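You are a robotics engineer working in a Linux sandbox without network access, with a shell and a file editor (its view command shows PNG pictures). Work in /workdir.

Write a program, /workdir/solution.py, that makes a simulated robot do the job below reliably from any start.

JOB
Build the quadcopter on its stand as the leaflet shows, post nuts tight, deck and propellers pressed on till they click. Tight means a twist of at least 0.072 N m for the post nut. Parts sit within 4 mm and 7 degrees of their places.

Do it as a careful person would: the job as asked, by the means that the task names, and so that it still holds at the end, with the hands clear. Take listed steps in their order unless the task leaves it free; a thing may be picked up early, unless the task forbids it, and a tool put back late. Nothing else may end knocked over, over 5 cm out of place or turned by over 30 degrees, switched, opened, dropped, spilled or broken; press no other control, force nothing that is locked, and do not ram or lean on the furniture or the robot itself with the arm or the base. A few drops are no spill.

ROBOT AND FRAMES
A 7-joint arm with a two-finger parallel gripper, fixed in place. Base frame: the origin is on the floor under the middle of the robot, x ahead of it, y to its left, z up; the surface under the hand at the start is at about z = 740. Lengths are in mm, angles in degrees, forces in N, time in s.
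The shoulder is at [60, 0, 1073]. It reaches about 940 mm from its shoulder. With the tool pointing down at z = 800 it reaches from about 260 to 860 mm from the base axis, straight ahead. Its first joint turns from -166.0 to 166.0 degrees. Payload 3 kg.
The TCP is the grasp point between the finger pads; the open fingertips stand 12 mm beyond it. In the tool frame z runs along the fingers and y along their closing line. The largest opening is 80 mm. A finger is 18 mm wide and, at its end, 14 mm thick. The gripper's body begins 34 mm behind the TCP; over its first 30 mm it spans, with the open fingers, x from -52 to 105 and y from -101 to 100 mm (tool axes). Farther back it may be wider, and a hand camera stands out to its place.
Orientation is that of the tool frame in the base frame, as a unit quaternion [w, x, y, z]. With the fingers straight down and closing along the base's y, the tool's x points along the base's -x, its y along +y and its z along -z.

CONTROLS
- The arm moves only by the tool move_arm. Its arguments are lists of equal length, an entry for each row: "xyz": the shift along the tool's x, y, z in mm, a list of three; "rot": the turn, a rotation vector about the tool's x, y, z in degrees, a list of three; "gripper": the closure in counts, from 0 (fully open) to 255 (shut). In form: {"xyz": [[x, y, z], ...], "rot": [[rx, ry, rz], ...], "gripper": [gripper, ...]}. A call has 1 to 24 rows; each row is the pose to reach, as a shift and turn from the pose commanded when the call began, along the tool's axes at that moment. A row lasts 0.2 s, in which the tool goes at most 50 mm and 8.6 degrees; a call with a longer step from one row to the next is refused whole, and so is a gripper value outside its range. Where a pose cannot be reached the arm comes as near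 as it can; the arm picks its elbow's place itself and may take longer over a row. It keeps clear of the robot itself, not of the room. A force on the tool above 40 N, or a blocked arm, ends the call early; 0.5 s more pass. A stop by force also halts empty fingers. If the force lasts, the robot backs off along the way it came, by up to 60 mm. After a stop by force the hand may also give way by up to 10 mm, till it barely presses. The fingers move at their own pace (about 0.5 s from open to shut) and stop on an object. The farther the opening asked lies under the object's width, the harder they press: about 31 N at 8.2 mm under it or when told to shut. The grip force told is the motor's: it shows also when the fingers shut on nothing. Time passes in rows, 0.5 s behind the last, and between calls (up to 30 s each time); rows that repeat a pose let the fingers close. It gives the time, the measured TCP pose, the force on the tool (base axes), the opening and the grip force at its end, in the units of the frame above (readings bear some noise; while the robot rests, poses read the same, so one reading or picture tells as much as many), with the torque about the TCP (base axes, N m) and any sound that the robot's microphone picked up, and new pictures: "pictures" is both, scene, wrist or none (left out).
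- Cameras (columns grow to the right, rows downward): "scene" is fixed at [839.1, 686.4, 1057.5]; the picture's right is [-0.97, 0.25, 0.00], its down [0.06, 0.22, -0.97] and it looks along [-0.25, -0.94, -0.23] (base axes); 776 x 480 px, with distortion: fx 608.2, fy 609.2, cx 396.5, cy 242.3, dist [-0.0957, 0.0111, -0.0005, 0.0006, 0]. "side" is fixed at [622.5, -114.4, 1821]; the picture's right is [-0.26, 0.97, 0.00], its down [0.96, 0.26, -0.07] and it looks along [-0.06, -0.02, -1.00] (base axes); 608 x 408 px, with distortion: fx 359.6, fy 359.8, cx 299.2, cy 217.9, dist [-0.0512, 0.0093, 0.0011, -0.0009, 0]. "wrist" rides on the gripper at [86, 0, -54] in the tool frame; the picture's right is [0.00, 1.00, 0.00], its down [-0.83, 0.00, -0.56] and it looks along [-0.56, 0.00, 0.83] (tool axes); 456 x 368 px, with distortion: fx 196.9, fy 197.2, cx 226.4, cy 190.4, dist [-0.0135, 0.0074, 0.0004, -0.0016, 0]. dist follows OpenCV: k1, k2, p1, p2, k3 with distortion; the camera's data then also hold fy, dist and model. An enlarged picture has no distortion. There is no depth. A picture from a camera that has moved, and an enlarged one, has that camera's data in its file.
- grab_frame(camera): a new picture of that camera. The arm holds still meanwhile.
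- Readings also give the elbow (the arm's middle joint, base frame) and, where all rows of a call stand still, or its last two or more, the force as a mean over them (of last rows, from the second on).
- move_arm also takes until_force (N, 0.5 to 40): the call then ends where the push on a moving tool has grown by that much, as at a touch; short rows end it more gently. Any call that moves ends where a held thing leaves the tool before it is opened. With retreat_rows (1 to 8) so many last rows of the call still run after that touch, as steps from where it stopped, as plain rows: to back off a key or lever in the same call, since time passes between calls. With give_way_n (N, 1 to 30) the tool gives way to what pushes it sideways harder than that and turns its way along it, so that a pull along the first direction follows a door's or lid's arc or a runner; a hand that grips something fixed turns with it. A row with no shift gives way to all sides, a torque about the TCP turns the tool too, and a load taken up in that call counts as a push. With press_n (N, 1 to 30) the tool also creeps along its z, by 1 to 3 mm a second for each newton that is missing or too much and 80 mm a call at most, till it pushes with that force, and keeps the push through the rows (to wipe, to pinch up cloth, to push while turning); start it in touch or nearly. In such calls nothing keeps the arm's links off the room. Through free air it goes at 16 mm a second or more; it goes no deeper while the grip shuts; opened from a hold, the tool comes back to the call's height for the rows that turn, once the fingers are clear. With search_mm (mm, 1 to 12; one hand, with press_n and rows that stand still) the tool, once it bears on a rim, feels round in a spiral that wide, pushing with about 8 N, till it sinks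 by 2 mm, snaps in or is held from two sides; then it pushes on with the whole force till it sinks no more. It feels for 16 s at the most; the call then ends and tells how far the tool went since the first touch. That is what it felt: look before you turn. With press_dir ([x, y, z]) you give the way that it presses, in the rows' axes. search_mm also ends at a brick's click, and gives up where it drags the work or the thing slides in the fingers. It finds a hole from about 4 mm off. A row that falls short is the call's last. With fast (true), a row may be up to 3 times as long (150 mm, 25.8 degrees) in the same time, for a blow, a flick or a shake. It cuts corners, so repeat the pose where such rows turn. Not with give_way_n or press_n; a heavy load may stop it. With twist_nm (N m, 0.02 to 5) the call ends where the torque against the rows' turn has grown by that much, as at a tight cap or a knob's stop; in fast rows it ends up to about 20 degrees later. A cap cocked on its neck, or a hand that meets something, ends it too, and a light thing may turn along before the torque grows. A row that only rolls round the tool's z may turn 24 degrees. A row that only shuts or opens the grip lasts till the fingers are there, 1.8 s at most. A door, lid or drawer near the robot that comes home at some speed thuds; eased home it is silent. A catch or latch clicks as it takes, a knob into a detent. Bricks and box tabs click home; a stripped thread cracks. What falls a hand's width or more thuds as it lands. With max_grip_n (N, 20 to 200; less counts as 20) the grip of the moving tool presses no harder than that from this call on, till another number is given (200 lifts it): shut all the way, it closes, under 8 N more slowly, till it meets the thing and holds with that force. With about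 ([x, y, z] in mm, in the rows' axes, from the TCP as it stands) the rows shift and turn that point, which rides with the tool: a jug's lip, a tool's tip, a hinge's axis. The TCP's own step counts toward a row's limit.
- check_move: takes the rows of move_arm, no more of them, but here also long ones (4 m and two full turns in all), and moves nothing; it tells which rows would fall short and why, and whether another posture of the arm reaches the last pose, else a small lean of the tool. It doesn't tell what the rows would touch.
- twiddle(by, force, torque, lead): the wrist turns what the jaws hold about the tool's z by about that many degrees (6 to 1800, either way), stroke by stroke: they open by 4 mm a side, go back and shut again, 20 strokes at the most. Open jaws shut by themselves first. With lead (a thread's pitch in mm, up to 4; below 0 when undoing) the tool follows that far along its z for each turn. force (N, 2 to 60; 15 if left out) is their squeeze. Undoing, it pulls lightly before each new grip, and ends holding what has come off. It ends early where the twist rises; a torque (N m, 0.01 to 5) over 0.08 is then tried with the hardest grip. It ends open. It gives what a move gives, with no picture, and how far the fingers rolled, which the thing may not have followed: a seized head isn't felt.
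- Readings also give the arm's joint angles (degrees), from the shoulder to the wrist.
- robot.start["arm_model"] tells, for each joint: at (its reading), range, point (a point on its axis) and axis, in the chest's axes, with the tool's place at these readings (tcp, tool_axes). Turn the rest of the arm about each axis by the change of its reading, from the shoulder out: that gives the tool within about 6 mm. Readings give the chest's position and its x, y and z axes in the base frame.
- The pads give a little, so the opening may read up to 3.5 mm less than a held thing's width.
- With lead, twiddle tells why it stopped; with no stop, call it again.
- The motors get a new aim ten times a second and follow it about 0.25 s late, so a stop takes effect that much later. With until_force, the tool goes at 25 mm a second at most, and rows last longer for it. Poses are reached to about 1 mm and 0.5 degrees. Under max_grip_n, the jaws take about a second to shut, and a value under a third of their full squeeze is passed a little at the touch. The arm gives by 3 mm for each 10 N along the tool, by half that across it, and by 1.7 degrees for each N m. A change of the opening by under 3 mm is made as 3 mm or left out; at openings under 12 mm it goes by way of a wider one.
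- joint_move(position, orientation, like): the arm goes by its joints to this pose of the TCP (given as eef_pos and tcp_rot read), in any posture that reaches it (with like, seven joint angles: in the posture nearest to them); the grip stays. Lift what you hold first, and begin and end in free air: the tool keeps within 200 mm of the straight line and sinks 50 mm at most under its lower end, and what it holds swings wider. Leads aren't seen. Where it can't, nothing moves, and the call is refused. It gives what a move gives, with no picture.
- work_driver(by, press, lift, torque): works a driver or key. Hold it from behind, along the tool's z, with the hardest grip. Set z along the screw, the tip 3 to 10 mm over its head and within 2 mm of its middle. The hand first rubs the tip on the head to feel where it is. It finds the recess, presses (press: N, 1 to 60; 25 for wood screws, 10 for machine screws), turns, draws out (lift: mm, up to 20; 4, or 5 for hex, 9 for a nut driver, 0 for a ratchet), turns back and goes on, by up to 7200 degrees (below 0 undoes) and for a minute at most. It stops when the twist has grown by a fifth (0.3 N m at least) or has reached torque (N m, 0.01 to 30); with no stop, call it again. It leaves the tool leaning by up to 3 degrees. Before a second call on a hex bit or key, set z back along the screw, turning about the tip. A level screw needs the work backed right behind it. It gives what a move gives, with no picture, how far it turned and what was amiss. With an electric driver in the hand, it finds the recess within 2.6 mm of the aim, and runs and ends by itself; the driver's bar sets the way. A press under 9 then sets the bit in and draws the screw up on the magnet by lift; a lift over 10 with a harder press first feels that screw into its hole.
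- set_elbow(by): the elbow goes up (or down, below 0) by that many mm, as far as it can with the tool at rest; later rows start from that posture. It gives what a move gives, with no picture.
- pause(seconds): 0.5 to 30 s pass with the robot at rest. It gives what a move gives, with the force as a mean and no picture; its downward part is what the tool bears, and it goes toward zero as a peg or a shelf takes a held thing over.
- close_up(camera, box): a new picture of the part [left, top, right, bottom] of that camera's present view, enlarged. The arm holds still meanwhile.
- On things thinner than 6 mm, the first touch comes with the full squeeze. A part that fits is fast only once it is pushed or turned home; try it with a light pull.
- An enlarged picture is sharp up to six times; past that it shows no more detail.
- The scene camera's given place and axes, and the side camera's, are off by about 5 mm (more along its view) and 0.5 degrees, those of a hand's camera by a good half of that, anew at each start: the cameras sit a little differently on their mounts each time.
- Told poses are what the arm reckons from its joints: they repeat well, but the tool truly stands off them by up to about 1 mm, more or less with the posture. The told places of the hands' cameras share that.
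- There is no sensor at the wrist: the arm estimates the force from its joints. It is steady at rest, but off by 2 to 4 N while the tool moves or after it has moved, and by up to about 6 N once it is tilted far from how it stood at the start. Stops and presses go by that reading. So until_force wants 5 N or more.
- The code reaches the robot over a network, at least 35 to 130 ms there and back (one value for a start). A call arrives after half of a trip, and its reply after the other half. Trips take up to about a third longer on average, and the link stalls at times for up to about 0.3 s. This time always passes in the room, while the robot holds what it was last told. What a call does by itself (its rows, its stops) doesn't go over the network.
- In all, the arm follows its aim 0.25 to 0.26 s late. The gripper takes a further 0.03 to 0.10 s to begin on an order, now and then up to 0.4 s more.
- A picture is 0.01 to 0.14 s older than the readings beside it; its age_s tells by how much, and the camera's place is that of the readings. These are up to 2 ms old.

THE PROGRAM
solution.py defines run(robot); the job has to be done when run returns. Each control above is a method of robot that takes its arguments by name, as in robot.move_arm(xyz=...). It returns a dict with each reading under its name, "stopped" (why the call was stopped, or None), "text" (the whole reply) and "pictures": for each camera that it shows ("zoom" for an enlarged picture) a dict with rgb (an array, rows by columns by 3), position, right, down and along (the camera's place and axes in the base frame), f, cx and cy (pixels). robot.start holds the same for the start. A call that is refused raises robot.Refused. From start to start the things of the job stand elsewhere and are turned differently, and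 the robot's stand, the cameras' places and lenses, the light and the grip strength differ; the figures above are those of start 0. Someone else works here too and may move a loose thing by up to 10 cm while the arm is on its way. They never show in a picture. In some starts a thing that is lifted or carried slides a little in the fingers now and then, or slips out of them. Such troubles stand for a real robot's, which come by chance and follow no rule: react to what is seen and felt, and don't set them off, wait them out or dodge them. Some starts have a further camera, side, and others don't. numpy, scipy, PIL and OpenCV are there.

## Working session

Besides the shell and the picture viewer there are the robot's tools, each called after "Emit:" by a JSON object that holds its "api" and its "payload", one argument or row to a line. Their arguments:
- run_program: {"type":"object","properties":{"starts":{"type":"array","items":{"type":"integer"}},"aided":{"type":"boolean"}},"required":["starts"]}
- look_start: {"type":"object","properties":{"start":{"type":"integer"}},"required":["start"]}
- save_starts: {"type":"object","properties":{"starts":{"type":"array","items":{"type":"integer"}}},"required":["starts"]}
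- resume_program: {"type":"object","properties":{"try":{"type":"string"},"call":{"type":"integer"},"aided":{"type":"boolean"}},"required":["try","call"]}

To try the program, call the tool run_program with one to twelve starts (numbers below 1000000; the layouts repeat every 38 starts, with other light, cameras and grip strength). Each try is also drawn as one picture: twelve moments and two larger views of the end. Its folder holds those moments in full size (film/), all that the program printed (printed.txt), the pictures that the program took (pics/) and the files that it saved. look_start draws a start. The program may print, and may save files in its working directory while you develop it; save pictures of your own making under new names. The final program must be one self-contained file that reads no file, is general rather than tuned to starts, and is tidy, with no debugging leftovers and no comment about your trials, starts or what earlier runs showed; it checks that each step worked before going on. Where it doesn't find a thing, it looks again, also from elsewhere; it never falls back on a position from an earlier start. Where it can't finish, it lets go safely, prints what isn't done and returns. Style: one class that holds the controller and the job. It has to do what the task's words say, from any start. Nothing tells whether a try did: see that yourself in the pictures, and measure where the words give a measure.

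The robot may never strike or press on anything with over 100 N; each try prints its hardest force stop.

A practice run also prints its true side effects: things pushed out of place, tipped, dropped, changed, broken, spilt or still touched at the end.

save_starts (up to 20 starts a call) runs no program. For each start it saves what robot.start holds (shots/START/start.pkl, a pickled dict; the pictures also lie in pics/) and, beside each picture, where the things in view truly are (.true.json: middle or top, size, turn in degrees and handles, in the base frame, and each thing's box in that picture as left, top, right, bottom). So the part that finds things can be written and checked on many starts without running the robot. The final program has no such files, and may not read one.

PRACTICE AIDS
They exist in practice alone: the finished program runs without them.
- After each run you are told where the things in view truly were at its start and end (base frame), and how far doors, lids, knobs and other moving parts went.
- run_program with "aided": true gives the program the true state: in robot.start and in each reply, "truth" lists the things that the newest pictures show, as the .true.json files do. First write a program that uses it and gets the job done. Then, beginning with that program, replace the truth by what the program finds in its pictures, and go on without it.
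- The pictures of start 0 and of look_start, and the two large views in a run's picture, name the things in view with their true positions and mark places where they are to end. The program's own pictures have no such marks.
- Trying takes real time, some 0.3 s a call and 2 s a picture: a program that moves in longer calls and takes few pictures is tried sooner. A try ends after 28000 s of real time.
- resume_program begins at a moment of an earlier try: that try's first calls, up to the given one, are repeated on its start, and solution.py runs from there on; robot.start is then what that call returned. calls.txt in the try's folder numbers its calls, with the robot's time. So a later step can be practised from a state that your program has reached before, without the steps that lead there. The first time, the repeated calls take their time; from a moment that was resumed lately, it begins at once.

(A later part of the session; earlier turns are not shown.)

```bash
cd /workdir; cat dev/p3.py dev/p4.py dev/p5.py
```

```text
    def overview(self):
        """Pictures from above that cover the bench around the stand: enlarged ones, and whole ones."""
        near, wide = [], []
        for x, y in ((90, -310), (90, 0), (90, 310), (-160, 310), (-160, 0), (-160, -310)):
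            self.look_down(apply(self.stand, (x, y, 0)), 390, [(0, 22), (12, 10), (22, 0), (22, -15), (35, -15)])
            near.append(self.shoot(apply(self.stand, [(x + a, y + b, 0) for a in (-170, 170) for b in (-200, 200)])))
            wide.append(self.shoot())
        return near, wide

    def sample(self, view, image, height=0.0):
        """An image's values where a picture shows the map's cells at a height; -1 where it does not show them."""
        local = apply(inv(view["told"] @ self.mount) @ self.stand, GRID + (0, 0, height))
        image = np.where(view["masks"]["fingers"], -1, image).astype(np.float32)
        return cv2.remap(image, project(view, local).astype(np.float32), None, cv2.INTER_NEAREST, borderValue=-1)

    def within(self, region, points):
        """Which points lie in a region of the map."""
        cells = np.round((apply(inv(self.stand), points) - GRID[0, 0])[..., :2] / CELL).astype(int)
        cells = np.clip(cells, 0, np.array(region.shape) - 1)
        return region[cells[..., 0], cells[..., 1]]

    def outline(self, view, things):
        """Where a picture shows some things."""
        image = np.zeros(view["smooth"].shape[:2], np.uint8)
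        for thing in things:
            local = inv(view["told"] @ self.mount) @ thing["pose"]
            for points, _ in self.models[thing["kind"]]["solids"]:
                points = apply(local, points)
                if points[:, 2].min() > 5:
                    cv2.fillConvexPoly(image, cv2.convexHull(project(view, points).astype(np.int32)), 1)
        return image > 0

    def chart(self, views):
        """Map the table and its mats, and find the leaflet: the outline that hides the table from every side."""
        seen = {colour: np.max([self.sample(view, self.mask(view, colour)) for view in views], axis=0)
                for colour in ("mat", "green", "table")}
        green = span_of(seen["green"] > 0.5)
        table = span_of((seen["table"] > 0.5) | green)
        self.regions = {"table": table, "green": green, "mat": span_of((seen["mat"] > 0.5) & grown(table, -2), 3000)}
        bare = np.max(list(seen.values()), axis=0)
        covered = np.where(table & (bare >= 0), 1 - 2 * bare, 0).astype(np.float32)
        tries = []
        for yaw in np.arange(-40, 40, 1.5):
            kernel = np.zeros((141, 141), np.float32)
            for out, sign in ((-6, 1), (6, -1)):
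                rim = apply(pose(yaw=yaw), [(x, y * (210 + out), 0) for x, y in ((-90, -1), (out, -1), (out, 1), (-90, 1))])
                cv2.polylines(kernel, [np.round(rim[:, 1::-1] / CELL + 70).astype(np.int32)], False, sign, 2)
            score = cv2.filter2D(covered, -1, kernel / np.abs(kernel).sum(), borderType=cv2.BORDER_CONSTANT)
            tries.append((score.max(), *GRID.reshape(-1, 3)[score.argmax()], yaw))
        score, *place = max(tries)
        if score < 0.35:
            raise Setback("the leaflet is not to be seen")
        place = self.fit(self.models["leaflet"], self.stand @ pose(*place), views, (5, 5, 0, 0, 0, 1), (6, 4, 3))[0]
        self.leaflet = {"kind": "leaflet", "pose": place}

    def cloud(self, thing):
        return apply(thing["pose"], self.models[thing["kind"]]["cloud"])

    def take_stock(self, views, kinds):
        """Find the loose parts of some kinds anew: the likeliest ones that do not lie in one another."""
        self.loose = [thing for thing in self.loose if thing["kind"] not in kinds]
        bench, found = grown(self.regions["table"], 4), []
        for kind, view in itertools.product(kinds, views):
            for score, place in self.spot(kind, view, lambda points: self.within(bench, points), COUNTS.get(kind, 1) + 1,
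                                          [self.leaflet] + self.built):
                if score > 0.35:
                    place, shown = self.fit(self.models[kind], place, [view], (3, 3, 5, 2, 2, 4), (3, 2, 1.5, 1))
                    found.append({"kind": kind, "pose": place, "score": score * shown ** 2})
        for thing in sorted(found, key=lambda thing: -thing["score"]):
            alike = [other for other in self.loose + self.built if other["kind"] in guises(thing["kind"])]
            if thing["score"] > 0.2 and len(alike) < COUNTS.get(thing["kind"], 1):
                taken = cKDTree(np.vstack([np.zeros((1, 3))] + [self.cloud(other) for other in self.loose])[:, :2])
                if np.mean(taken.query(self.cloud(thing)[:, :2])[0] < 3) < 0.3:
                    self.loose.append(thing)

    def carve(self, views):
        """Map what else stands on the bench: the space in front of which no picture shows bare table or mat."""
        inner = grown(self.regions["table"], -2)
        on_mat = grown(self.regions["mat"], -1)
        lands = {"mat": grown(self.regions["mat"], 2), "green": grown(self.regions["green"], 2),
                 "table": ~on_mat & ~grown(self.regions["green"], -1)}
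        known = self.loose + self.built + [self.leaflet, {"kind": "stand", "pose": self.stand}]
        images = []
        for view in views:
            pixels = np.indices(view["smooth"].shape[1::-1]).T
            places = self.ground(view, pixels.reshape(-1, 2), self.table).reshape(*pixels.shape[:2], 3)
            bare = sum(self.mask(view, colour) * self.within(land, places) for colour, land in lands.items()) > 0.7
            bare |= grown(self.outline(view, known), 3)
            block = grown(self.mask(view, "table") > 0.4, 1) & self.within(on_mat, places)
            images.append([np.where(self.within(inner, places), free, -1) for free in (bare, bare | block)])
        points, below = [], inner
        for height in (9, 15, 23, 32, 45, 57, 70):
            seen = np.array([self.sample(view, pair[height > 10], height) for view, pair in zip(views, images)])
            sure = np.sum(seen == 0, axis=0) >= (1 if height < 10 else 2)
            below = inner & (seen.max(0) < 1) & (sure | below & (height > 10))
            if height > 32:
                below = grown(grown(below, -4), 4)
            points.append(GRID[below & ~grown(below, -1) | below & (np.indices(inner.shape).sum(0) % 3 == 0)] + (0, 0, height))
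        rear = GRID[self.regions["table"]][:, 0].min()
        wall = np.mgrid[rear:rear + 1, -660:660:20, 0:700:20].reshape(3, -1).T
        self.scenery = np.vstack([apply(self.stand, np.vstack(points + [wall])), self.cloud(self.leaflet)])

    # ------------------------------------------------------------ measuring parts

    def corners(self, thing):
        return apply(thing["pose"], self.models[thing["kind"]]["corners"])

    def middle(self, thing):
        return apply(thing["pose"], self.models[thing["kind"]]["middle"])

    def neighbours(self, thing):
        """The known things that may hide some of a thing."""
        things = [other for other in self.loose + self.built if other is not thing]
        return [other for other in things if norm(self.middle(other) - self.middle(thing)) < 130]

    def sight(self, thing):
        """Look down on a loose part and find it by its colours, also if it has been moved. Returns the picture."""
        expected, kinds = self.middle(thing), guises(thing["kind"])
        self.look_down(expected, 220, AIMS)
        view = self.shoot(expected, 150)
        others = [other for other in self.loose if other is not thing] + self.built + [self.leaflet]
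        found = [(score - norm(apply(place, self.models[kind]["middle"]) - expected) / 900, kind, place) for kind in kinds
                 for score, place in self.spot(kind, view, lambda p: norm(p - expected, axis=1) < 170, 3, others)]
        score, kind, place = max(found, key=lambda item: item[0], default=(0, None, None))
        if score < 0.35:
            raise Lost(f"the {thing['kind']} is not where it was")
        thing.update(kind=kind, pose=place)
        if norm(self.middle(thing) - expected) > 40:
            self.look_down(self.middle(thing), 220, AIMS)
        return self.shoot(self.corners(thing), 14)

    def locate(self, thing):
        """Measure a loose part's pose from two sides. It may lie flat, on a block, or lean on something."""
        views = [self.sight(thing)]
        centre = self.middle(thing)
        self.look_down(centre, 190, AIMS[2:], away=70)
        views.append(self.shoot(self.corners(thing), 14))
        places = [(score, kind, place) for kind in guises(thing["kind"])
                  for score, place in self.spot(kind, views[0], lambda p: norm(p - centre, axis=1) < 70, 1)]
        blockers, best = [other for other in self.neighbours(thing) if any(other is part for part in self.built)], (0.0, None, None)
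        for _, kind, place in sorted(places, key=lambda item: -item[0]):
            for start in STARTS:
                T, shown = self.fit(self.models[kind], place @ start, views, (4, 4, 6, 6, 6, 5),
                                    (4, 3, 2, 1.4, 1, 0.7, 0.5), blockers)
                best = max(best, (shown, kind, T), key=lambda item: item[0])
                if shown > 0.85:
                    break
        shown, kind, T = best
        if shown < 0.55:
            raise Lost(f"the {thing['kind']} does not look as it should")
        if slant_of(T[:3, 2]) < 3:
            level, fine = self.fit(self.models[kind], pose(*T[:3, 3], yaw_of(T)), views, (1, 1, 1, 0, 0, 1), (1, 0.7, 0.5), blockers)
            T = level if fine > shown - 0.04 else T
        thing.update(kind=kind, pose=T)

    def check_held(self, view=None):
        """Measure where the part sits in the fingers, as it may have slid or turned."""
        held, model = self.held, self.models[self.held["kind"]]
        if abs(self.width - held["width"]) > 4:
            raise Setback(f"the {held['kind']} has left the fingers")
        view = {**(view or self.shoot(apply(self.tool @ held["pose"], model["corners"]), 6)), "held": []}
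        mix = (held["pose"][:3, :3] ** 2).T
        slack = lambda *sizes: np.sqrt(np.r_[mix @ np.square(sizes[:3]), mix @ np.square(sizes[3:])])
        T, shown = self.fit(model, view["tool"] @ held["pose"], [view], slack(0.6, 0.4, 0.25, 0.3, 0.5, 1), (1.5, 1, 0.7, 0.5, 0.35))
        if shown < held.get("shown", 0.85) - 0.08:
            for x, z, turn in itertools.product((0, -3, 3), (0, 3), (0, -7, 7, -16, 16)):
                again = self.fit(model, view["tool"] @ pose(x, 0, z + 8, 0, turn) @ pose(z=-8) @ held["pose"], [view],
                                 slack(3, 0.4, 3, 0.5, 6, 1), (3, 2, 1.4, 1, 0.7, 0.5, 0.35))
                if again[1] > shown + 0.04:
                    T, shown = again
                    if shown > 0.85:
                        break
        if shown < 0.45:
            raise Setback(f"the {held['kind']} does not sit in the fingers as it should")
        held.update(pose=inv(view["tool"]) @ T, shown=shown)

    # ------------------------------------------------------------ taking and setting down

    def ease(self, tool, opening, cloud):
        """The room that the hand has on its way down to a pose; -1 if it cannot get there."""
        if apply(tool, [(x, y * (opening / 2 + 14), 12) for x in (-9, 9) for y in (-1, 1)])[:, 2].min() < self.table - 0.8:
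            return -1.0
        room = min(self.room(tool, opening, cloud), self.room(tool, opening, cloud, fingers=False) - 3)
        if room > 0:
            room = min(room, *(self.room(raised(tool, height), opening, cloud) for height in (15, HOVER)))
        joints = self.posture(tool) if room > 0 else None
        return -1.0 if joints is None or self.posture(raised(tool, HOVER), joints) is None else room

    def nearby(self, point, but=None):
        cloud = self.obstacles(but)
        return cloud[norm(cloud[:, :2] - point[:2], axis=1) < 320]

    def choose_grip(self, thing, ways, fits=lambda grip, width: True):
        """The first of some grips that has good room around a part, else the one with most: (grip, width, opening)."""
        cloud, own, best = self.nearby(self.middle(thing), thing), self.cloud(thing), (0.7, None)
        for grip, width in ways:
            tool = thing["pose"] @ grip
            for opening in (min(80, width + 10), width + 5):
                room = min(self.ease(tool, opening, cloud), 2.5) + (opening - width - 5) / 5
                if room > best[0] and room > 0.7 + (opening - width - 5) / 5 and self.room(tool, opening, own, fingers=False) > 2 and fits(grip, width):
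                    best = room, (grip, width, opening)
            if best[0] > 3.4:
                break
        return best[1]

    def descend(self, goal, force=8.0, stride=3.0):
        """Go down to a pose until a touch. Returns how far above it the tool has stayed."""
        self.glide(goal, stride, until_force=force)
        return self.tool[2, 3] - goal[2, 3]

    def grasp(self, thing, grip, width, opening):
        """Take a part and lift it."""
        model = self.models[thing["kind"]]
        self.travel(raised(thing["pose"] @ grip, HOVER))
        self.jaws(opening)
        T, shown = self.fit(model, thing["pose"], [self.shoot(self.corners(thing), 8)], (2, 2, 0.15, 0, 0, 2),
                            (2.5, 1.7, 1.1, 0.7, 0.5), self.neighbours(thing))
        if shown < 0.5:
            raise Setback(f"the {thing['kind']} has moved")
        thing["pose"] = T
        self.settle(raised(T @ grip, max(8.0, self.corners(thing)[:, 2].max() + 14 - (T @ grip)[2, 3])))
        if self.descend(T @ grip) > 1.5:
            raise Setback(f"the fingers met something beside the {thing['kind']}")
        self.jaws(0)
        if not -4 < self.width - width < 2.5:
            self.jaws(opening)
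            raise Setback(f"the fingers did not get the {thing['kind']}")
        inside = inv(self.tool) @ T
        self.held = {"kind": thing["kind"], "width": self.width, "pose": nudge(step_of(inside @ grip) * (1, 0, 1, 0, 1, 0)) @ inv(grip)}
        self.loose = [other for other in self.loose if other is not thing]
        if T[2, 3] > self.table + 3:
            under = self.cloud(thing)
            under[:, 2] = self.table + 10
            self.scenery = np.vstack([self.scenery, under[norm(under[:, :2] - self.middle(thing)[:2], axis=1) < 28]])
        self.glide(raised(self.tool, HOVER), 15.0)
        self.check_held()

    def let_go(self, gap=3.5):
        """Open the fingers and lift them off the part. Returns it as a thing."""
        thing = {"kind": self.held["kind"], "pose": self.tool @ self.held["pose"]}
        self.held = None
        self.jaws(min(80.0, self.width + 1 + 2 * gap))
        self.glide(raised(self.tool, HOVER), 15.0)
        return thing

    def free_spots(self):
        """Places on the mat within easy reach, the roomiest first."""
        cloud = self.obstacles()
        spots = apply(self.stand, GRID[::5, ::5][grown(self.regions["mat"], -8)[::5, ::5]])
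        room = cKDTree(cloud[:, :2]).query(spots[:, :2])[0]
        reach = norm(spots[:, :2] - self.shoulder[:2], axis=1)
        score = np.minimum(room, 110) - np.maximum(np.abs(reach - 520) - 130, 0) - 0.02 * norm(spots - self.tool[:3, 3], axis=1)
        chosen = []
        for spot in spots[np.argsort(-score)]:
            if len(chosen) < 25 and all(norm(spot - other) > 35 for other in chosen):
                chosen.append(spot)
        return chosen

    def set_down(self, wanted=lambda thing: True, lean=None):
        """Put the held part on a free place of the mat, where it can then be taken as wanted. Returns it.

        With lean, the tool leans so and the part is let go a little aslant, to settle by itself.
        """
        kind, width = self.held["kind"], self.held["width"]
        model = self.models[kind]

        def tool_for(place):
            tool = place @ inv(self.held["pose"])
            if lean is not None:
                tool = pose(yaw=yaw_of(tool), pitch=lean) @ DOWN
                tool[:3, 3] = place[:3, 3] - apply(tool, self.held["pose"][:3, 3])
            low = min(apply(tool @ self.held["pose"], model["corners"])[:, 2].min(),
                      apply(tool, [(-9, 0, 12), (9, 0, 12)])[:, 2].min() - 0.5)
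            return raised(tool, self.table - low)

        for spot in self.free_spots():
            cloud = self.nearby(spot)
            tree = cKDTree(cloud[:, :2])
            for turn in sorted(range(-180, 180, 20), key=abs):
                place = pose(*spot, yaw_of(self.tool @ self.held["pose"]) + turn) @ pose(*-model["middle"][:2])
                thing = {"kind": kind, "pose": place}
                if (tree.query(self.cloud(thing)[:, :2])[0].min() > 14 and self.ease(tool_for(place), width + 9, cloud) > 3
                        and wanted(thing)):
                    self.travel(raised(tool_for(place), HOVER))
                    self.check_held()
                    self.glide(raised(tool_for(place), 6), 20.0)
                    self.descend(raised(tool_for(place), -0.3), 6.0, 1.5)
                    self.let_go()
                    self.loose.append(thing)
                    return thing
        raise Setback(f"no free place for the {kind}")

    def fetch(self, kind, seats):
        """Get a part of a kind into the fingers so that it can go to one of some seats. Returns that seat."""
        def plan(thing):
            if thing["kind"] == "lying nut":
                return self.choose_grip(thing, GRIPS["lying nut"])
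            return self.choose_grip(thing, GRIPS[family(kind)], lambda grip, width: self.seat_for(kind, grip, width, seats) is not None)

        def shift(thing):
            T = thing["pose"]
            level = inv(T) @ pose(*T[:3, 3], yaw_of(T))
            ways = SHIFTS[family(thing["kind"])]
            return self.choose_grip(thing, ways + [(level @ grip, width) for grip, width in ways] * int(slant_of(T[:3, 2]) > 1))

        if not any(thing["kind"] in guises(kind) for thing in self.loose):
            self.survey(guises(kind))
        things = [thing for thing in self.loose if thing["kind"] in guises(kind)]
        if not things:
            raise Setback(f"no {kind} is to be seen")
        thing = min(things, key=lambda thing: 0 if plan(thing) else 1 if shift(thing) else 2) if len(things) > 1 else things[0]
        for _ in range(5):
            try:
                self.locate(thing)
            except Lost:
                self.loose = [other for other in self.loose if other is not thing]
                raise
            way = plan(thing)
            if way and thing["kind"] == kind:
                self.grasp(thing, *way)
                return self.seat_for(kind, way[0], way[1], seats)
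            if way:
                self.grasp(thing, *way)
                self.held.update(kind="nut", pose=self.held["pose"] @ NUT_ON_SIDE)
                thing = self.set_down(plan, lean=-28)
            elif way := shift(thing):
                self.grasp(thing, *way)
                thing = self.set_down(plan)
            else:
                raise Setback(f"the fingers have no room at the {kind}")
        raise Setback(f"the {kind} could not be taken")

    # ------------------------------------------------------------ fitting parts

    def clearance(self, tool, width, most):
        """How far above a pose the fingers have room to open, up to some height; None if they have none."""
        cloud = self.nearby(tool[:3, 3])
        for height in np.arange(0, most + 0.1, 0.5):
            if self.ease(raised(tool, height), width + 5, cloud) > 0.3:
                return height
        return None

    def seat_for(self, kind, grip, width, seats):
        """The seat, as (base, offset), that the hand reaches best with a grip; None if it reaches none."""
        choices = []
        for base, offset in seats:
            tool = base["pose"] @ offset @ grip
            if self.clearance(tool, width, DROP.get(family(kind), 0)) is not None:
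                choices.append((abs(self.posture(tool)[6] - self.arm["range"][6].mean()), base, offset))
        return min(choices, key=lambda item: item[0])[1:] if choices else None

    def remeasure(self, base, views):
        """Fit a part of the build to pictures anew."""
        kind = base["kind"]
        if kind == "plate" and sum(thing["kind"] == "nut" for thing in self.built) == 4:
            kind = "stack"
        blockers = [thing for thing in self.built if thing is not base and (kind, thing["kind"]) != ("stack", "nut")]
        base["pose"], shown = self.fit(self.models[kind], base["pose"], views, (1, 1, 0.4, 0.1, 0.1, 1),
                                       (2, 1.4, 1, 0.7, 0.5, 0.35), blockers)
        if shown < 0.4:
            raise Setback(f"the {base['kind']} does not look as it should")

    def line_up(self, base, offset, entry):
        """Bring the held part just over the height at which it enters its seat. Returns the tool's pose when seated."""
        goal = lambda: base["pose"] @ offset @ inv(self.held["pose"])
        reach = self.models[self.held["kind"]]["corners"]
        views = []
        for height in (entry + 45, entry + 8):
            (self.settle if views else self.travel)(raised(goal(), height))
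            self.check_held()
            views.append(self.shoot(np.vstack([apply(base["pose"] @ offset, reach), self.corners(base)]), 4))
            self.remeasure(base, views)
        self.settle(raised(goal(), entry + 2), 0.15)
        return goal()

    def insert(self, base, offset):
        """Lower the held part into its seat."""
        kind = self.held["kind"]
        entry = ENTRY[family(kind)]
        for attempt in range(3):
            goal = self.line_up(base, offset, entry)
            drop = self.clearance(goal, self.held["width"], 5) or 0.0
            left = self.descend(raised(goal, drop or -1.0), 7.0, 1.5) - (0 if drop else 1.0)
            if left < SHORT.get(family(kind), 1.2):
                return left
            self.glide(raised(self.tool, entry + 10), 15.0)
        raise Setback(f"the {kind} does not go into its seat")

    def inspect(self, thing, seat):
        """Measure a part that has been let go at its seat. Returns how far off it is, in the seat's axes."""
        views = [self.shoot(apply(seat, self.models[thing["kind"]]["corners"]), 8)]
        self.look_down(seat[:3, 3], 170, AIMS[1:], away=70)
        views.append(self.shoot(apply(seat, self.models[thing["kind"]]["corners"]), 8))
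        fits = [self.fit(self.models[thing["kind"]], seat @ start, views, (2, 2, 2, 2, 2, 2), (2.5, 1.7, 1.1, 0.7, 0.5), self.built)
                for start in (np.eye(4), pose(z=4))]
        thing["pose"], shown = max(fits, key=lambda item: item[1])
        return step_of(inv(seat) @ thing["pose"]), shown

    # ------------------------------------------------------------ the job

    def survey(self, kinds):
        near, wide = self.overview()
        self.take_stock(near, kinds)
        self.carve(near + wide)

    def get_ready(self):
        first = self.find_stand()
        near, wide = self.overview()
        self.calibrate(first + near)
        self.chart(near + wide)
        self.take_stock(near, [kind for kind in SHAPES if kind != "nut"])
        self.carve(near + wide)
```

```bash
cd /workdir; cat dev/devrun.py solution.py dev/mk.sh dev/ov.py dev/sheet.py dev/off.py dev/py
```

```text
import sys,time,pickle,traceback
sys.path.insert(0,'/workdir/dev')
from quad import *
import quad
np.set_printoptions(precision=2,suppress=True,linewidth=200)
class Dev(QuadcopterBuilder):
    """logs fits and calls"""
    def __init__(s,robot):
        s.logf=open('log.txt','a'); s.n=0; s.pics=0; s.clock=0; s.last=None; s.t0=time.process_time()
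        super().__init__(robot)
    def log(s,*a):
        print(f'[{s.n} t{s.clock:.0f}]',*a,file=s.logf,flush=True)
    def note(s,r):
        s.n+=1; s.clock=r.get('clock',0); s.reply=r
        if r.get('stopped'): s.log('   stopped:',r['stopped'],'F',np.array(r['wrist_force']))
        if r.get('sound') or r.get('sounds'): s.log('   sound:',r.get('sound'),r.get('sounds'))
        return super().note(r)
    def shoot(s,*a,**k):
        s.n+=1; return super().shoot(*a,**k)
    def rel(s,T): 
        T=inv(s.stand)@T; return f'{T[:3,3]} yaw {yaw_of(T):.1f} tilt {slant_of(T[:3,2]):.1f}'
    def fit(s,model,T,views,*a,**k):
        r=super().fit(model,T,views,*a,**k); s.last=(model,r,views,a[2] if len(a)>2 else k.get('blockers',()))
        s.fits=getattr(s,'fits',[])+[s.last]; return r
    def snap(s,tag,T=None):
        c=[f for f in getattr(s,'fits',[]) if T is None or np.allclose(f[1][0],T,atol=1e-6)] or [s.last]
        model,(T,sh),views,bl=c[-1]; s.fits=[]; ims=[]
        for v in views[-2:]:
            im=np.clip(v['smooth'],0,255).astype(np.uint8)
            idx=s.visible(model,T,v,bl)
            for p in project(v,apply(inv(v['told']@s.mount)@T,model['points'][idx])): cv2.circle(im,(int(round(p[0])),int(round(p[1]))),0,(0,255,0),-1)
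            ims.append(im)
        s.pics+=1; cv2.imwrite(f'o{s.pics:03d}_{tag.replace(" ","_")}.jpg',np.hstack(ims)[:,:,::-1],[1,92]); return f'shown {sh:.2f} o{s.pics:03d}'
    def locate(s,t):
        s.fits=[]; before=s.middle(t)
        try: super().locate(t)
        finally:
            n=len(s.fits); s.log('locate',t['kind'],s.rel(t['pose']),f'moved {norm(s.middle(t)-before):.1f} fits {n}',s.snap('loc_'+t['kind'],t['pose']) if s.last else '')
    def check_held(s,view=None):
        s.fits=[]; b=s.held['pose']
        try: super().check_held(view)
        finally:
            n=len(s.fits); s.log('  held',s.held['kind'],'w',s.width,'d',step_of(s.held['pose']@inv(b)),'dp',s.held['pose'][:3,3]-b[:3,3],'fits',n,s.snap('held',s.tool@s.held['pose']) if n else '')
    def remeasure(s,base,views):
        b=base['pose']
        try: super().remeasure(base,views)
        finally: s.log('  base',base['kind'],step_of(inv(b)@base['pose']),s.snap('base'))
    def grasp(s,t,g,w,o):
        s.log('grasp',t['kind'],'grip',g[:3,3],f'yaw {yaw_of(g):.0f} lean {slant_of(g[:3,2]):.0f} w {w} o {o}')
        super().grasp(t,g,w,o)
    def descend(s,goal,*a,**k):
        r=super().descend(goal,*a,**k); s.log('  descend left',round(r,2),'err',step_of(inv(goal)@s.tool),'F',s.force); return r
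    def set_down(s,*a,**k):
        t=super().set_down(*a,**k); s.log('set down',t['kind'],s.rel(t['pose'])); return t
    def inspect(s,t,seat):
        r=super().inspect(t,seat); s.log('inspect',t['kind'],r[0],s.snap('insp',t['pose'])); return r
    def state(s): return {k:getattr(s,k) for k in ('stand','table','scenery','regions','leaflet','loose','built','held','mount','gains','opening')}
    def save(s,tag):
        s.log('SAVE',tag,f'cpu {time.process_time()-s.t0:.0f}'); pickle.dump(s.state(),open(f'state_{tag}.pkl','wb'))
import sys; sys.path.insert(0,'/workdir/dev')
from devrun import *
def run(robot):
    b=Dev(robot)
    b.get_ready(); b.save('ready'); b.log(len(b.loose),list(b.reply.keys()))
    stand={'kind':'stand','pose':b.stand}
    def step(kind,seats):
        base,off=b.fetch(kind,seats)
        b.insert(base,off)
        t=b.let_go(2)
        b.inspect(t,base['pose']@off); b.built.append(t); b.save(str(len(b.built))); return t
    try:
        plate=step('plate',[(stand,pose(z=19))])
        for kind,yaw in (('red arm',45),('red arm',315),('black arm',135),('black arm',225)):
            step(kind,[(plate,pose(yaw=yaw)@pose(58.25,0,3))])
        step('power board',[(plate,pose(z=7,yaw=y)) for y in QUARTERS])
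    except Exception as e:
        b.log(traceback.format_exc()); print(repr(e))
#!/bin/bash
cd /workdir/dev; cat p1.py p2.py p3.py p4.py p5.py > quad.py
import sys,glob,cv2,numpy as np
from sheet import sheet
d=sys.argv[1]; ims=[];L=[]
for k in sys.argv[2].split(','):
    for f in sorted(glob.glob(f'/workdir/runs/{d}/o{int(k):03d}_*.jpg')):
        im=cv2.imread(f)[:,:,::-1]
        for j in range(im.shape[1]//456): ims.append(im[:,j*456:(j+1)*456]); L.append(f.split('/')[-1][:-4])
sheet(ims,int(sys.argv[3]) if len(sys.argv)>3 else 4,labels=L,size=int(sys.argv[4]) if len(sys.argv)>4 else None)
import sys,pickle,cv2,numpy as np
def sheet(ims,cols=4,out='/tmp/a.png',labels=None,size=None):
    ims=[np.ascontiguousarray(i if i.ndim==3 else np.dstack([i]*3)) for i in ims]
    if size: ims=[cv2.resize(i,(size,int(size*i.shape[0]/i.shape[1])),interpolation=cv2.INTER_AREA) for i in ims]
    h=max(i.shape[0] for i in ims); w=max(i.shape[1] for i in ims); rows=-(-len(ims)//cols)
    o=np.zeros((rows*h,cols*w,3),np.uint8)
    for k,i in enumerate(ims):
        y,x=k//cols*h,k%cols*w; o[y:y+i.shape[0],x:x+i.shape[1]]=i
        if labels: cv2.putText(o,str(labels[k]),(x+3,y+14),0,.5,(255,255,0),1)
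    cv2.imwrite(out,o[:,:,::-1])
if __name__=='__main__':
    L=pickle.load(open(sys.argv[1],'rb')); sel=sys.argv[2].split(',')
    I=[i for i,l in enumerate(L) if l['tag'] in sel or str(i) in sel or sel==['all']]
    sheet([L[i]['pic']['rgb'] for i in I],int(sys.argv[3]) if len(sys.argv)>3 else 4,labels=[f"{i} {L[i]['tag']}" for i in I],size=int(sys.argv[4]) if len(sys.argv)>4 else None)
import sys,pickle,json,numpy as np,cv2
sys.path.insert(0,'/workdir/dev')
from quad import *
from sheet import sheet
class Fake:
    def __init__(s,n=0):
        s.start=pickle.load(open(f'/workdir/shots/{n}/start.pkl','rb'))
def fat(v):
    v=dict(v); v['smooth']=v['smooth'].astype(np.float32); v['tone']=np.log(v['smooth']+25); v['masks']={}; return v
_b=None
def load(path,n=0):
    global _b
    if _b is None: _b=QuadcopterBuilder(Fake(n))
    d=pickle.load(open(path,'rb'))
    b=_b; b.stand=d['stand']; b.mount=d['mount']; b.gains=d['gains']; b.table=b.stand[2,3]
    return b,[fat(v) for v in d['views']],d
def img(v,g=1): return np.clip(v['smooth']*g,0,255).astype(np.uint8)
def draw(b,im,v,model,T,col=(255,0,255),s=1):
    idx=b.visible(model,T,v)
    px=project(v,apply(inv(v['told']@b.mount)@T,model['points'][idx]))
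    for p in px: cv2.circle(im,(int(round((p[0]+.5)*s-.5)),int(round((p[1]+.5)*s-.5))),0,col,-1)
    return im
def mosaic(b,vs,s=0.6,X=(300,-480),Y=(-620,620),z=0):
    xs=np.arange(X[0],X[1],-1/s)[::-1]; ys=np.arange(Y[0],Y[1],1/s)
    gx,gy=np.meshgrid(xs,ys,indexing='ij')
    P=apply(b.stand,np.c_[gx.ravel(),gy.ravel(),np.full(gx.size,z)])
    out=np.zeros((gx.size,3),np.uint8); best=np.full(gx.size,1e9)
    for v in vs:
        cam=v['told']@b.mount
        px=project(v,apply(inv(cam),P)).astype(np.float32)
        ok=(px>1).all(1)&(px[:,0]<454)&(px[:,1]<371)
        d=norm(P[:,:2]-cam[:2,3],axis=1); m=ok&(d<best)
        im=cv2.remap(img(v,b.gains),px.reshape(*gx.shape,2),None,cv2.INTER_LINEAR).reshape(-1,3)
        out[m]=im[m]; best[m]=d[m]
    return out.reshape(*gx.shape,3)
import glob
K={'frame plate':'plate','red motor arm':'red arm','black motor arm':'black arm','power board':'power board','autopilot board':'autopilot','flight camera':'camera','small battery':'battery','post nut':'nut','battery deck':'deck','orange propeller':'orange propeller','white propeller':'white propeller'}
def truth(n):
    T={}
    for f in glob.glob(f'/workdir/shots/{n}/pics/*.true.json'):
        for t in json.load(open(f))['things']: T[tuple(t['centre'])]=t
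    return [dict(t,kind=K[t['name']]) for t in T.values()]
def mid(b,kind,T):
    c=b.models[kind]['corners']; return apply(T,(c.min(0)+c.max(0))/2)
def world(b,vs,s=0.52):
    im=mosaic(b,vs,s).copy()
    def put(P,col):
        q=apply(inv(b.stand),P)
        for p,c in zip(q,col): cv2.circle(im,(int((p[1]+620)*s),int((p[0]+480)*s)),0,tuple(int(x) for x in c),-1)
    S=b.scenery[np.argsort(b.scenery[:,2])]
    put(S,cv2.applyColorMap(np.clip((S[:,2]-740)*3.5,0,255).astype(np.uint8),cv2.COLORMAP_TURBO)[:,0,::-1])
    for t in b.loose:
        P=b.cloud(t)[::4]; put(P,[(0,255,0)]*len(P))
        p=apply(inv(b.stand),t['pose'][:3,3]); cv2.putText(im,t['kind'][:3],(int((p[1]+620)*s)+6,int((p[0]+480)*s)-6),0,.35,(255,255,255),1)
    return im
#!/bin/bash
PYTHONPATH=$PYTHONPATH:/workdir/dev exec python "$@"
```

View /workdir/start0/pics/000_scene.png

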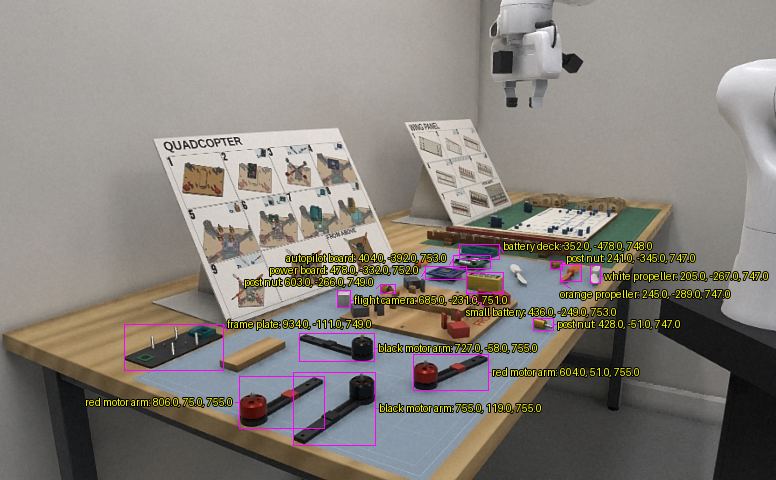

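```bash
cd /workdir; ls runs/009_start4 | head -80 | tr '\n' ' '; echo; cut -c1-200 runs/009_start4/log.txt | head -90
```

```text
calls.txt film film.png log.txt o001_loc_plate.jpg o002_held.jpg o003_held.jpg o004_base.jpg o005_held.jpg o006_base.jpg o007_insp.jpg o008_loc_red_arm.jpg o009_held.jpg o010_held.jpg o011_base.jpg o012_held.jpg o013_base.jpg o014_insp.jpg o015_loc_red_arm.jpg o016_held.jpg o017_held.jpg o018_base.jpg o019_held.jpg o020_base.jpg o021_insp.jpg o022_loc_black_arm.jpg o023_held.jpg o024_held.jpg o025_loc_black_arm.jpg o026_held.jpg o027_held.jpg o028_base.jpg o029_held.jpg o030_base.jpg o031_insp.jpg o032_loc_black_arm.jpg o033_held.jpg o034_held.jpg o035_base.jpg o036_held.jpg o037_base.jpg o038_held.jpg o039_base.jpg o040_held.jpg o041_base.jpg o042_held.jpg o043_base.jpg o044_held.jpg o045_base.jpg pics printed.txt solution.py state_1.pkl state_2.pkl state_3.pkl state_4.pkl state_ready.pkl 
[35 t38] SAVE ready cpu 8
[35 t38] 18 ['stopped', 'text', 'clock', 'eef_pos', 'tcp_rot', 'wrist_force', 'torque', 'gripper_width', 'grasp_force', 'joint angles', 'elbow', 'chest position', 'chest axes', 'pictures']
[40 t48] locate plate [-105.18 -156.79    0.08] yaw 173.6 tilt 0.1 moved 1.0 fits 9 shown 0.81 o001
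[40 t48] grasp plate grip [-0.   0.  12.2] yaw -0 lean 0 w 55.8 o 65.8
[48 t60]   descend left 0.34 err [ 0.23 -0.13 -0.34 -0.48  0.32 -0.17] F [-1.6 -0.6  0.8]
[51 t63]   held plate w 54.9 d [ 0.12  0.05  0.97  0.1  -0.05  0.06] dp [0.11 0.03 0.97] fits 31 shown 0.78 o002
[55 t71]   held plate w 54.9 d [-1.55 -0.   -0.09  0.14 -0.09 -0.11] dp [-1.57 -0.03 -0.1 ] fits 31 shown 0.81 o003
[56 t71]   base stand [-0.24 -0.03 -0.27  0.01  0.06  0.02] shown 0.89 o004
[61 t75]   held plate w 54.9 d [ 0.    0.19 -0.16  0.06  0.01  0.01] dp [ 0.01  0.17 -0.16] fits 1 shown 0.81 o005
[62 t75]   base stand [ 0.01  0.01 -0.06  0.01  0.06 -0.  ] shown 0.84 o006
[67 t81]   descend left 1.53 err [ 0.46 -0.23 -1.53 -0.1  -0.22 -0.28] F [-2.9 -0.8  2.5]
[72 t86] inspect plate [-0.24 -0.34  0.34 -0.24 -0.36  0.32] shown 0.81 o007
[72 t86] SAVE 1 cpu 10
[77 t90] locate red arm [ 133.5  -287.23    0.09] yaw 99.6 tilt 0.1 moved 4.3 fits 9 shown 0.84 o008
[77 t90] grasp red arm grip [ 0.  -0.  13.2] yaw 180 lean 0 w 14.2 o 24.2
[85 t100]   descend left -0.22 err [-0.35  0.3   0.22 -0.    0.36  0.06] F [-1.4  0.   1. ]
[88 t103]   held red arm w 12.9 d [ 0.29  0.1   0.    0.   -0.02  0.32] dp [0.28 0.11 0.  ] fits 31 shown 0.66 o009
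[90 t106]   held red arm w 12.9 d [ 0.24  0.09  0.04  0.   -0.01  0.25] dp [0.24 0.09 0.04] fits 1 shown 0.59 o010
[91 t106]   base plate [-0.09 -0.13  0.24  0.01  0.01  0.06] shown 0.81 o011
[96 t110]   held red arm w 12.9 d [ 0.13  0.07 -0.   -0.   -0.06 -0.29] dp [ 0.12  0.07 -0.  ] fits 1 shown 0.72 o012
[97 t110]   base plate [-0.03 -0.03 -0.1   0.02  0.02  0.04] shown 0.78 o013
[102 t117]   descend left 0.66 err [ 0.62  0.26 -0.65 -0.24  0.36 -0.16] F [-1.1 -0.3  2.2]
[107 t122] inspect red arm [-0.24 -0.7   0.89 -0.4  -0.22  0.55] shown 0.80 o014
[107 t122] SAVE 2 cpu 11
[112 t128] locate red arm [  36.09 -182.17    0.88] yaw 2.4 tilt 0.1 moved 6.2 fits 9 shown 0.84 o015
[112 t128] grasp red arm grip [-0.   0.  13.2] yaw -0 lean 0 w 14.2 o 24.2
[120 t143]   descend left 0.1 err [-0.32 -0.18 -0.1   0.    0.    0.02] F [-1.   0.2  0.6]
[123 t145]   held red arm w 12.9 d [-0.62 -0.13  1.08 -0.09 -0.74 -0.14] dp [-0.79 -0.11  1.08] fits 31 shown 0.73 o016
[125 t147]   held red arm w 12.9 d [0.11 0.51 0.11 0.05 0.12 0.12] dp [0.14 0.5  0.11] fits 1 shown 0.75 o017
[126 t147]   base plate [ 0.38 -0.12  0.07  0.01 -0.01 -0.46] shown 0.79 o018
[130 t150]   held red arm w 12.9 d [-0.11 -0.18 -0.03 -0.03  0.06 -0.09] dp [-0.1  -0.17 -0.03] fits 1 shown 0.70 o019
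[131 t150]   base plate [-0.15  0.04  0.09  0.02  0.01 -0.01] shown 0.81 o020
[136 t157]   descend left 0.5 err [ 0.32  0.79 -0.5  -0.11  0.19  0.34] F [-0.6 -1.6 -1.2]
[141 t162] inspect red arm [-0.42  1.06 -0.01  0.41  0.15 -0.07] shown 0.75 o021
[141 t162] SAVE 3 cpu 12
[147 t168] locate black arm [-202.27 -279.12    0.51] yaw 51.9 tilt 0.1 moved 2.3 fits 2 shown 0.87 o022
[147 t168] grasp black arm grip [54.9 -0.  20. ] yaw 90 lean 0 w 27.2 o 37.2
[155 t179]   descend left 0.06 err [-0.22 -0.52 -0.06  0.09  0.35 -0.07] F [-1.5 -1.1  1.8]
[158 t182]   held black arm w 26.6 d [ 0.45 -0.05  0.11 -0.02  0.01  0.32] dp [ 0.15 -0.05  0.09] fits 1 shown 0.80 o023
[161 t185]   held black arm w 26.6 d [-0.48 -0.07 -0.06  0.08  0.09 -0.06] dp [-0.38 -0.1   0.02] fits 1 shown 0.78 o024
[163 t189]    stopped: stopped in row 5: the force on the tool changed by as much as was asked; the commanded pose now lies on the row's line, as far along as the tool got F [-1.  -0.6  1.9]
[163 t189]   descend left 0.86 err [-0.4   0.24 -0.87  0.16  0.11  0.05] F [-1.  -0.6  1.9]
[165 t191] set down black arm [ -46.07 -187.7     0.01] yaw 51.7 tilt 0.1
[170 t195] locate black arm [ -46.48 -187.41    0.19] yaw 52.0 tilt 0.1 moved 0.6 fits 9 shown 0.81 o025
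[170 t195] grasp black arm grip [ 0.  -0.  13.2] yaw 180 lean 0 w 14.2 o 24.2
[178 t204]   descend left -0.03 err [-0.45  0.38  0.03  0.09 -0.08 -0.04] F [-0.3  0.5  1.1]
[181 t207]   held black arm w 12.9 d [ 0.03  0.14  0.01  0.01 -0.06  0.3 ] dp [0.02 0.14 0.01] fits 31 shown 0.62 o026
[183 t211]   held black arm w 12.9 d [-0.39  0.12 -0.03  0.01  0.05 -0.04] dp [-0.38  0.11 -0.03] fits 1 shown 0.58 o027
[184 t211]   base plate [ 0.06  0.83 -0.08 -0.    0.01  0.47] shown 0.63 o028
[189 t214]   held black arm w 12.9 d [-0.01  0.09  0.    0.   -0.08 -0.04] dp [-0.03  0.09  0.  ] fits 1 shown 0.64 o029
[190 t214]   base plate [-0.35  0.09  0.08  0.   -0.02  0.04] shown 0.56 o030
[195 t221]   descend left 0.45 err [ 0.06 -0.03 -0.45  0.11  0.07  0.27] F [-0.1 -1.5  3.1]
[200 t226] inspect black arm [-1.   -0.56  1.19  0.18 -0.16  0.25] shown 0.76 o031
[200 t226] SAVE 4 cpu 14
[205 t230] locate black arm [  18.74 -253.73    0.53] yaw 20.8 tilt 0.1 moved 5.6 fits 2 shown 0.87 o032
[205 t230] grasp black arm grip [-0.   0.  13.2] yaw -0 lean 0 w 14.2 o 24.2
[213 t243]   descend left 0.21 err [-0.35  0.47 -0.21  0.35  0.09  0.13] F [ 0.4 -0.5  0.7]
[216 t246]   held black arm w 12.9 d [-0.47 -0.25  2.4  -0.09  0.6   0.15] dp [-0.34 -0.23  2.4 ] fits 31 shown 0.70 o033
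[218 t250]   held black arm w 12.9 d [-1.4   0.83 -0.54  0.15 -1.43 -0.1 ] dp [-1.78  0.8  -0.55] fits 31 shown 0.76 o034
[219 t250]   base plate [ 0.97 -0.03  0.03  0.01  0.01 -0.08] shown 0.82 o035
[224 t254]   held black arm w 12.9 d [ 0.15  0.1  -0.02  0.01 -0.11 -0.25] dp [ 0.12  0.11 -0.02] fits 31 shown 0.66 o036
[225 t254]   base plate [ 0.03 -0.08  0.    0.01  0.01  0.01] shown 0.82 o037
[230 t260]    stopped: stopped in row 6: the force on the tool changed by as much as was asked; the commanded pose now lies on the row's line, as far along as the tool got F [-1.  -1.3  2.4]
[230 t260]   descend left 12.86 err [  0.81  -0.49 -12.85  -0.21   0.22  -0.35] F [-1.  -1.3  2.4]
[233 t262]   held black arm w 12.9 d [-0.33 -0.24 -0.07 -0.02  0.1   0.19] dp [-0.31 -0.24 -0.07] fits 1 shown 0.78 o038
[234 t262]   base plate [-0.08 -0.   -0.05  0.01  0.01 -0.01] shown 0.82 o039
[239 t266]   held black arm w 12.9 d [0.22 0.19 0.04 0.01 0.05 0.06] dp [0.23 0.18 0.05] fits 1 shown 0.74 o040
[240 t266]   base plate [-0.01 -0.01 -0.04  0.01  0.02  0.01] shown 0.82 o041
[245 t271]    stopped: stopped in row 5: the force on the tool changed by as much as was asked; the commanded pose now lies on the row's line, as far along as the tool got F [-2.7  0.   2. ]
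[245 t271]   descend left 13.07 err [  0.03  -0.21 -13.07   0.24   0.06  -0.11] F [-2.7  0.   2. ]
[248 t273]   held black arm w 12.9 d [-0.35  0.02 -0.11  0.   -0.06 -0.  ] dp [-0.37  0.02 -0.12] fits 1 shown 0.76 o042
[249 t273]   base plate [-0.32 -0.03  0.04  0.    0.01 -0.01] shown 0.80 o043
[254 t277]   held black arm w 12.9 d [-0.12  0.42 -0.02  0.03  0.02 -0.36] dp [-0.11  0.42 -0.01] fits 1 shown 0.69 o044
[255 t277]   base plate [0.04 0.   0.01 0.01 0.01 0.  ] shown 0.81 o045
[260 t282]    stopped: stopped in row 6: the force on the tool changed by as much as was asked; the commanded pose now lies on the row's line, as far along as the tool got F [ 0.  -1.1  1.5]
[260 t282]   descend left 13.05 err [ -0.32  -0.59 -13.06   0.    -0.22  -0.  ] F [ 0.  -1.1  1.5]
[261 t283] Traceback (most recent call last):
  File "solution.py", line 15, in run
    step(kind,[(plate,pose(yaw=yaw)@pose(58.25,0,3))])
    ~~~~^^^^^^^^^^^^^^^^^^^^^^^^^^^^^^^^^^^^^^^^^^^^^^
  File "solution.py", line 9, in step
    b.insert(base,off)
    ~~~~~~~~^^^^^^^^^^
  File "/workdir/dev/quad.py", line 1220, in insert
    raise Setback(f"the {kind} does not go into its seat")
quad.Setback: the black arm does not go into its seat
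```

```bash
cd /workdir; dev/py dev/ov.py 009_start4 9,16,33,34,36,2 3 600
```

```text
(no output)
```

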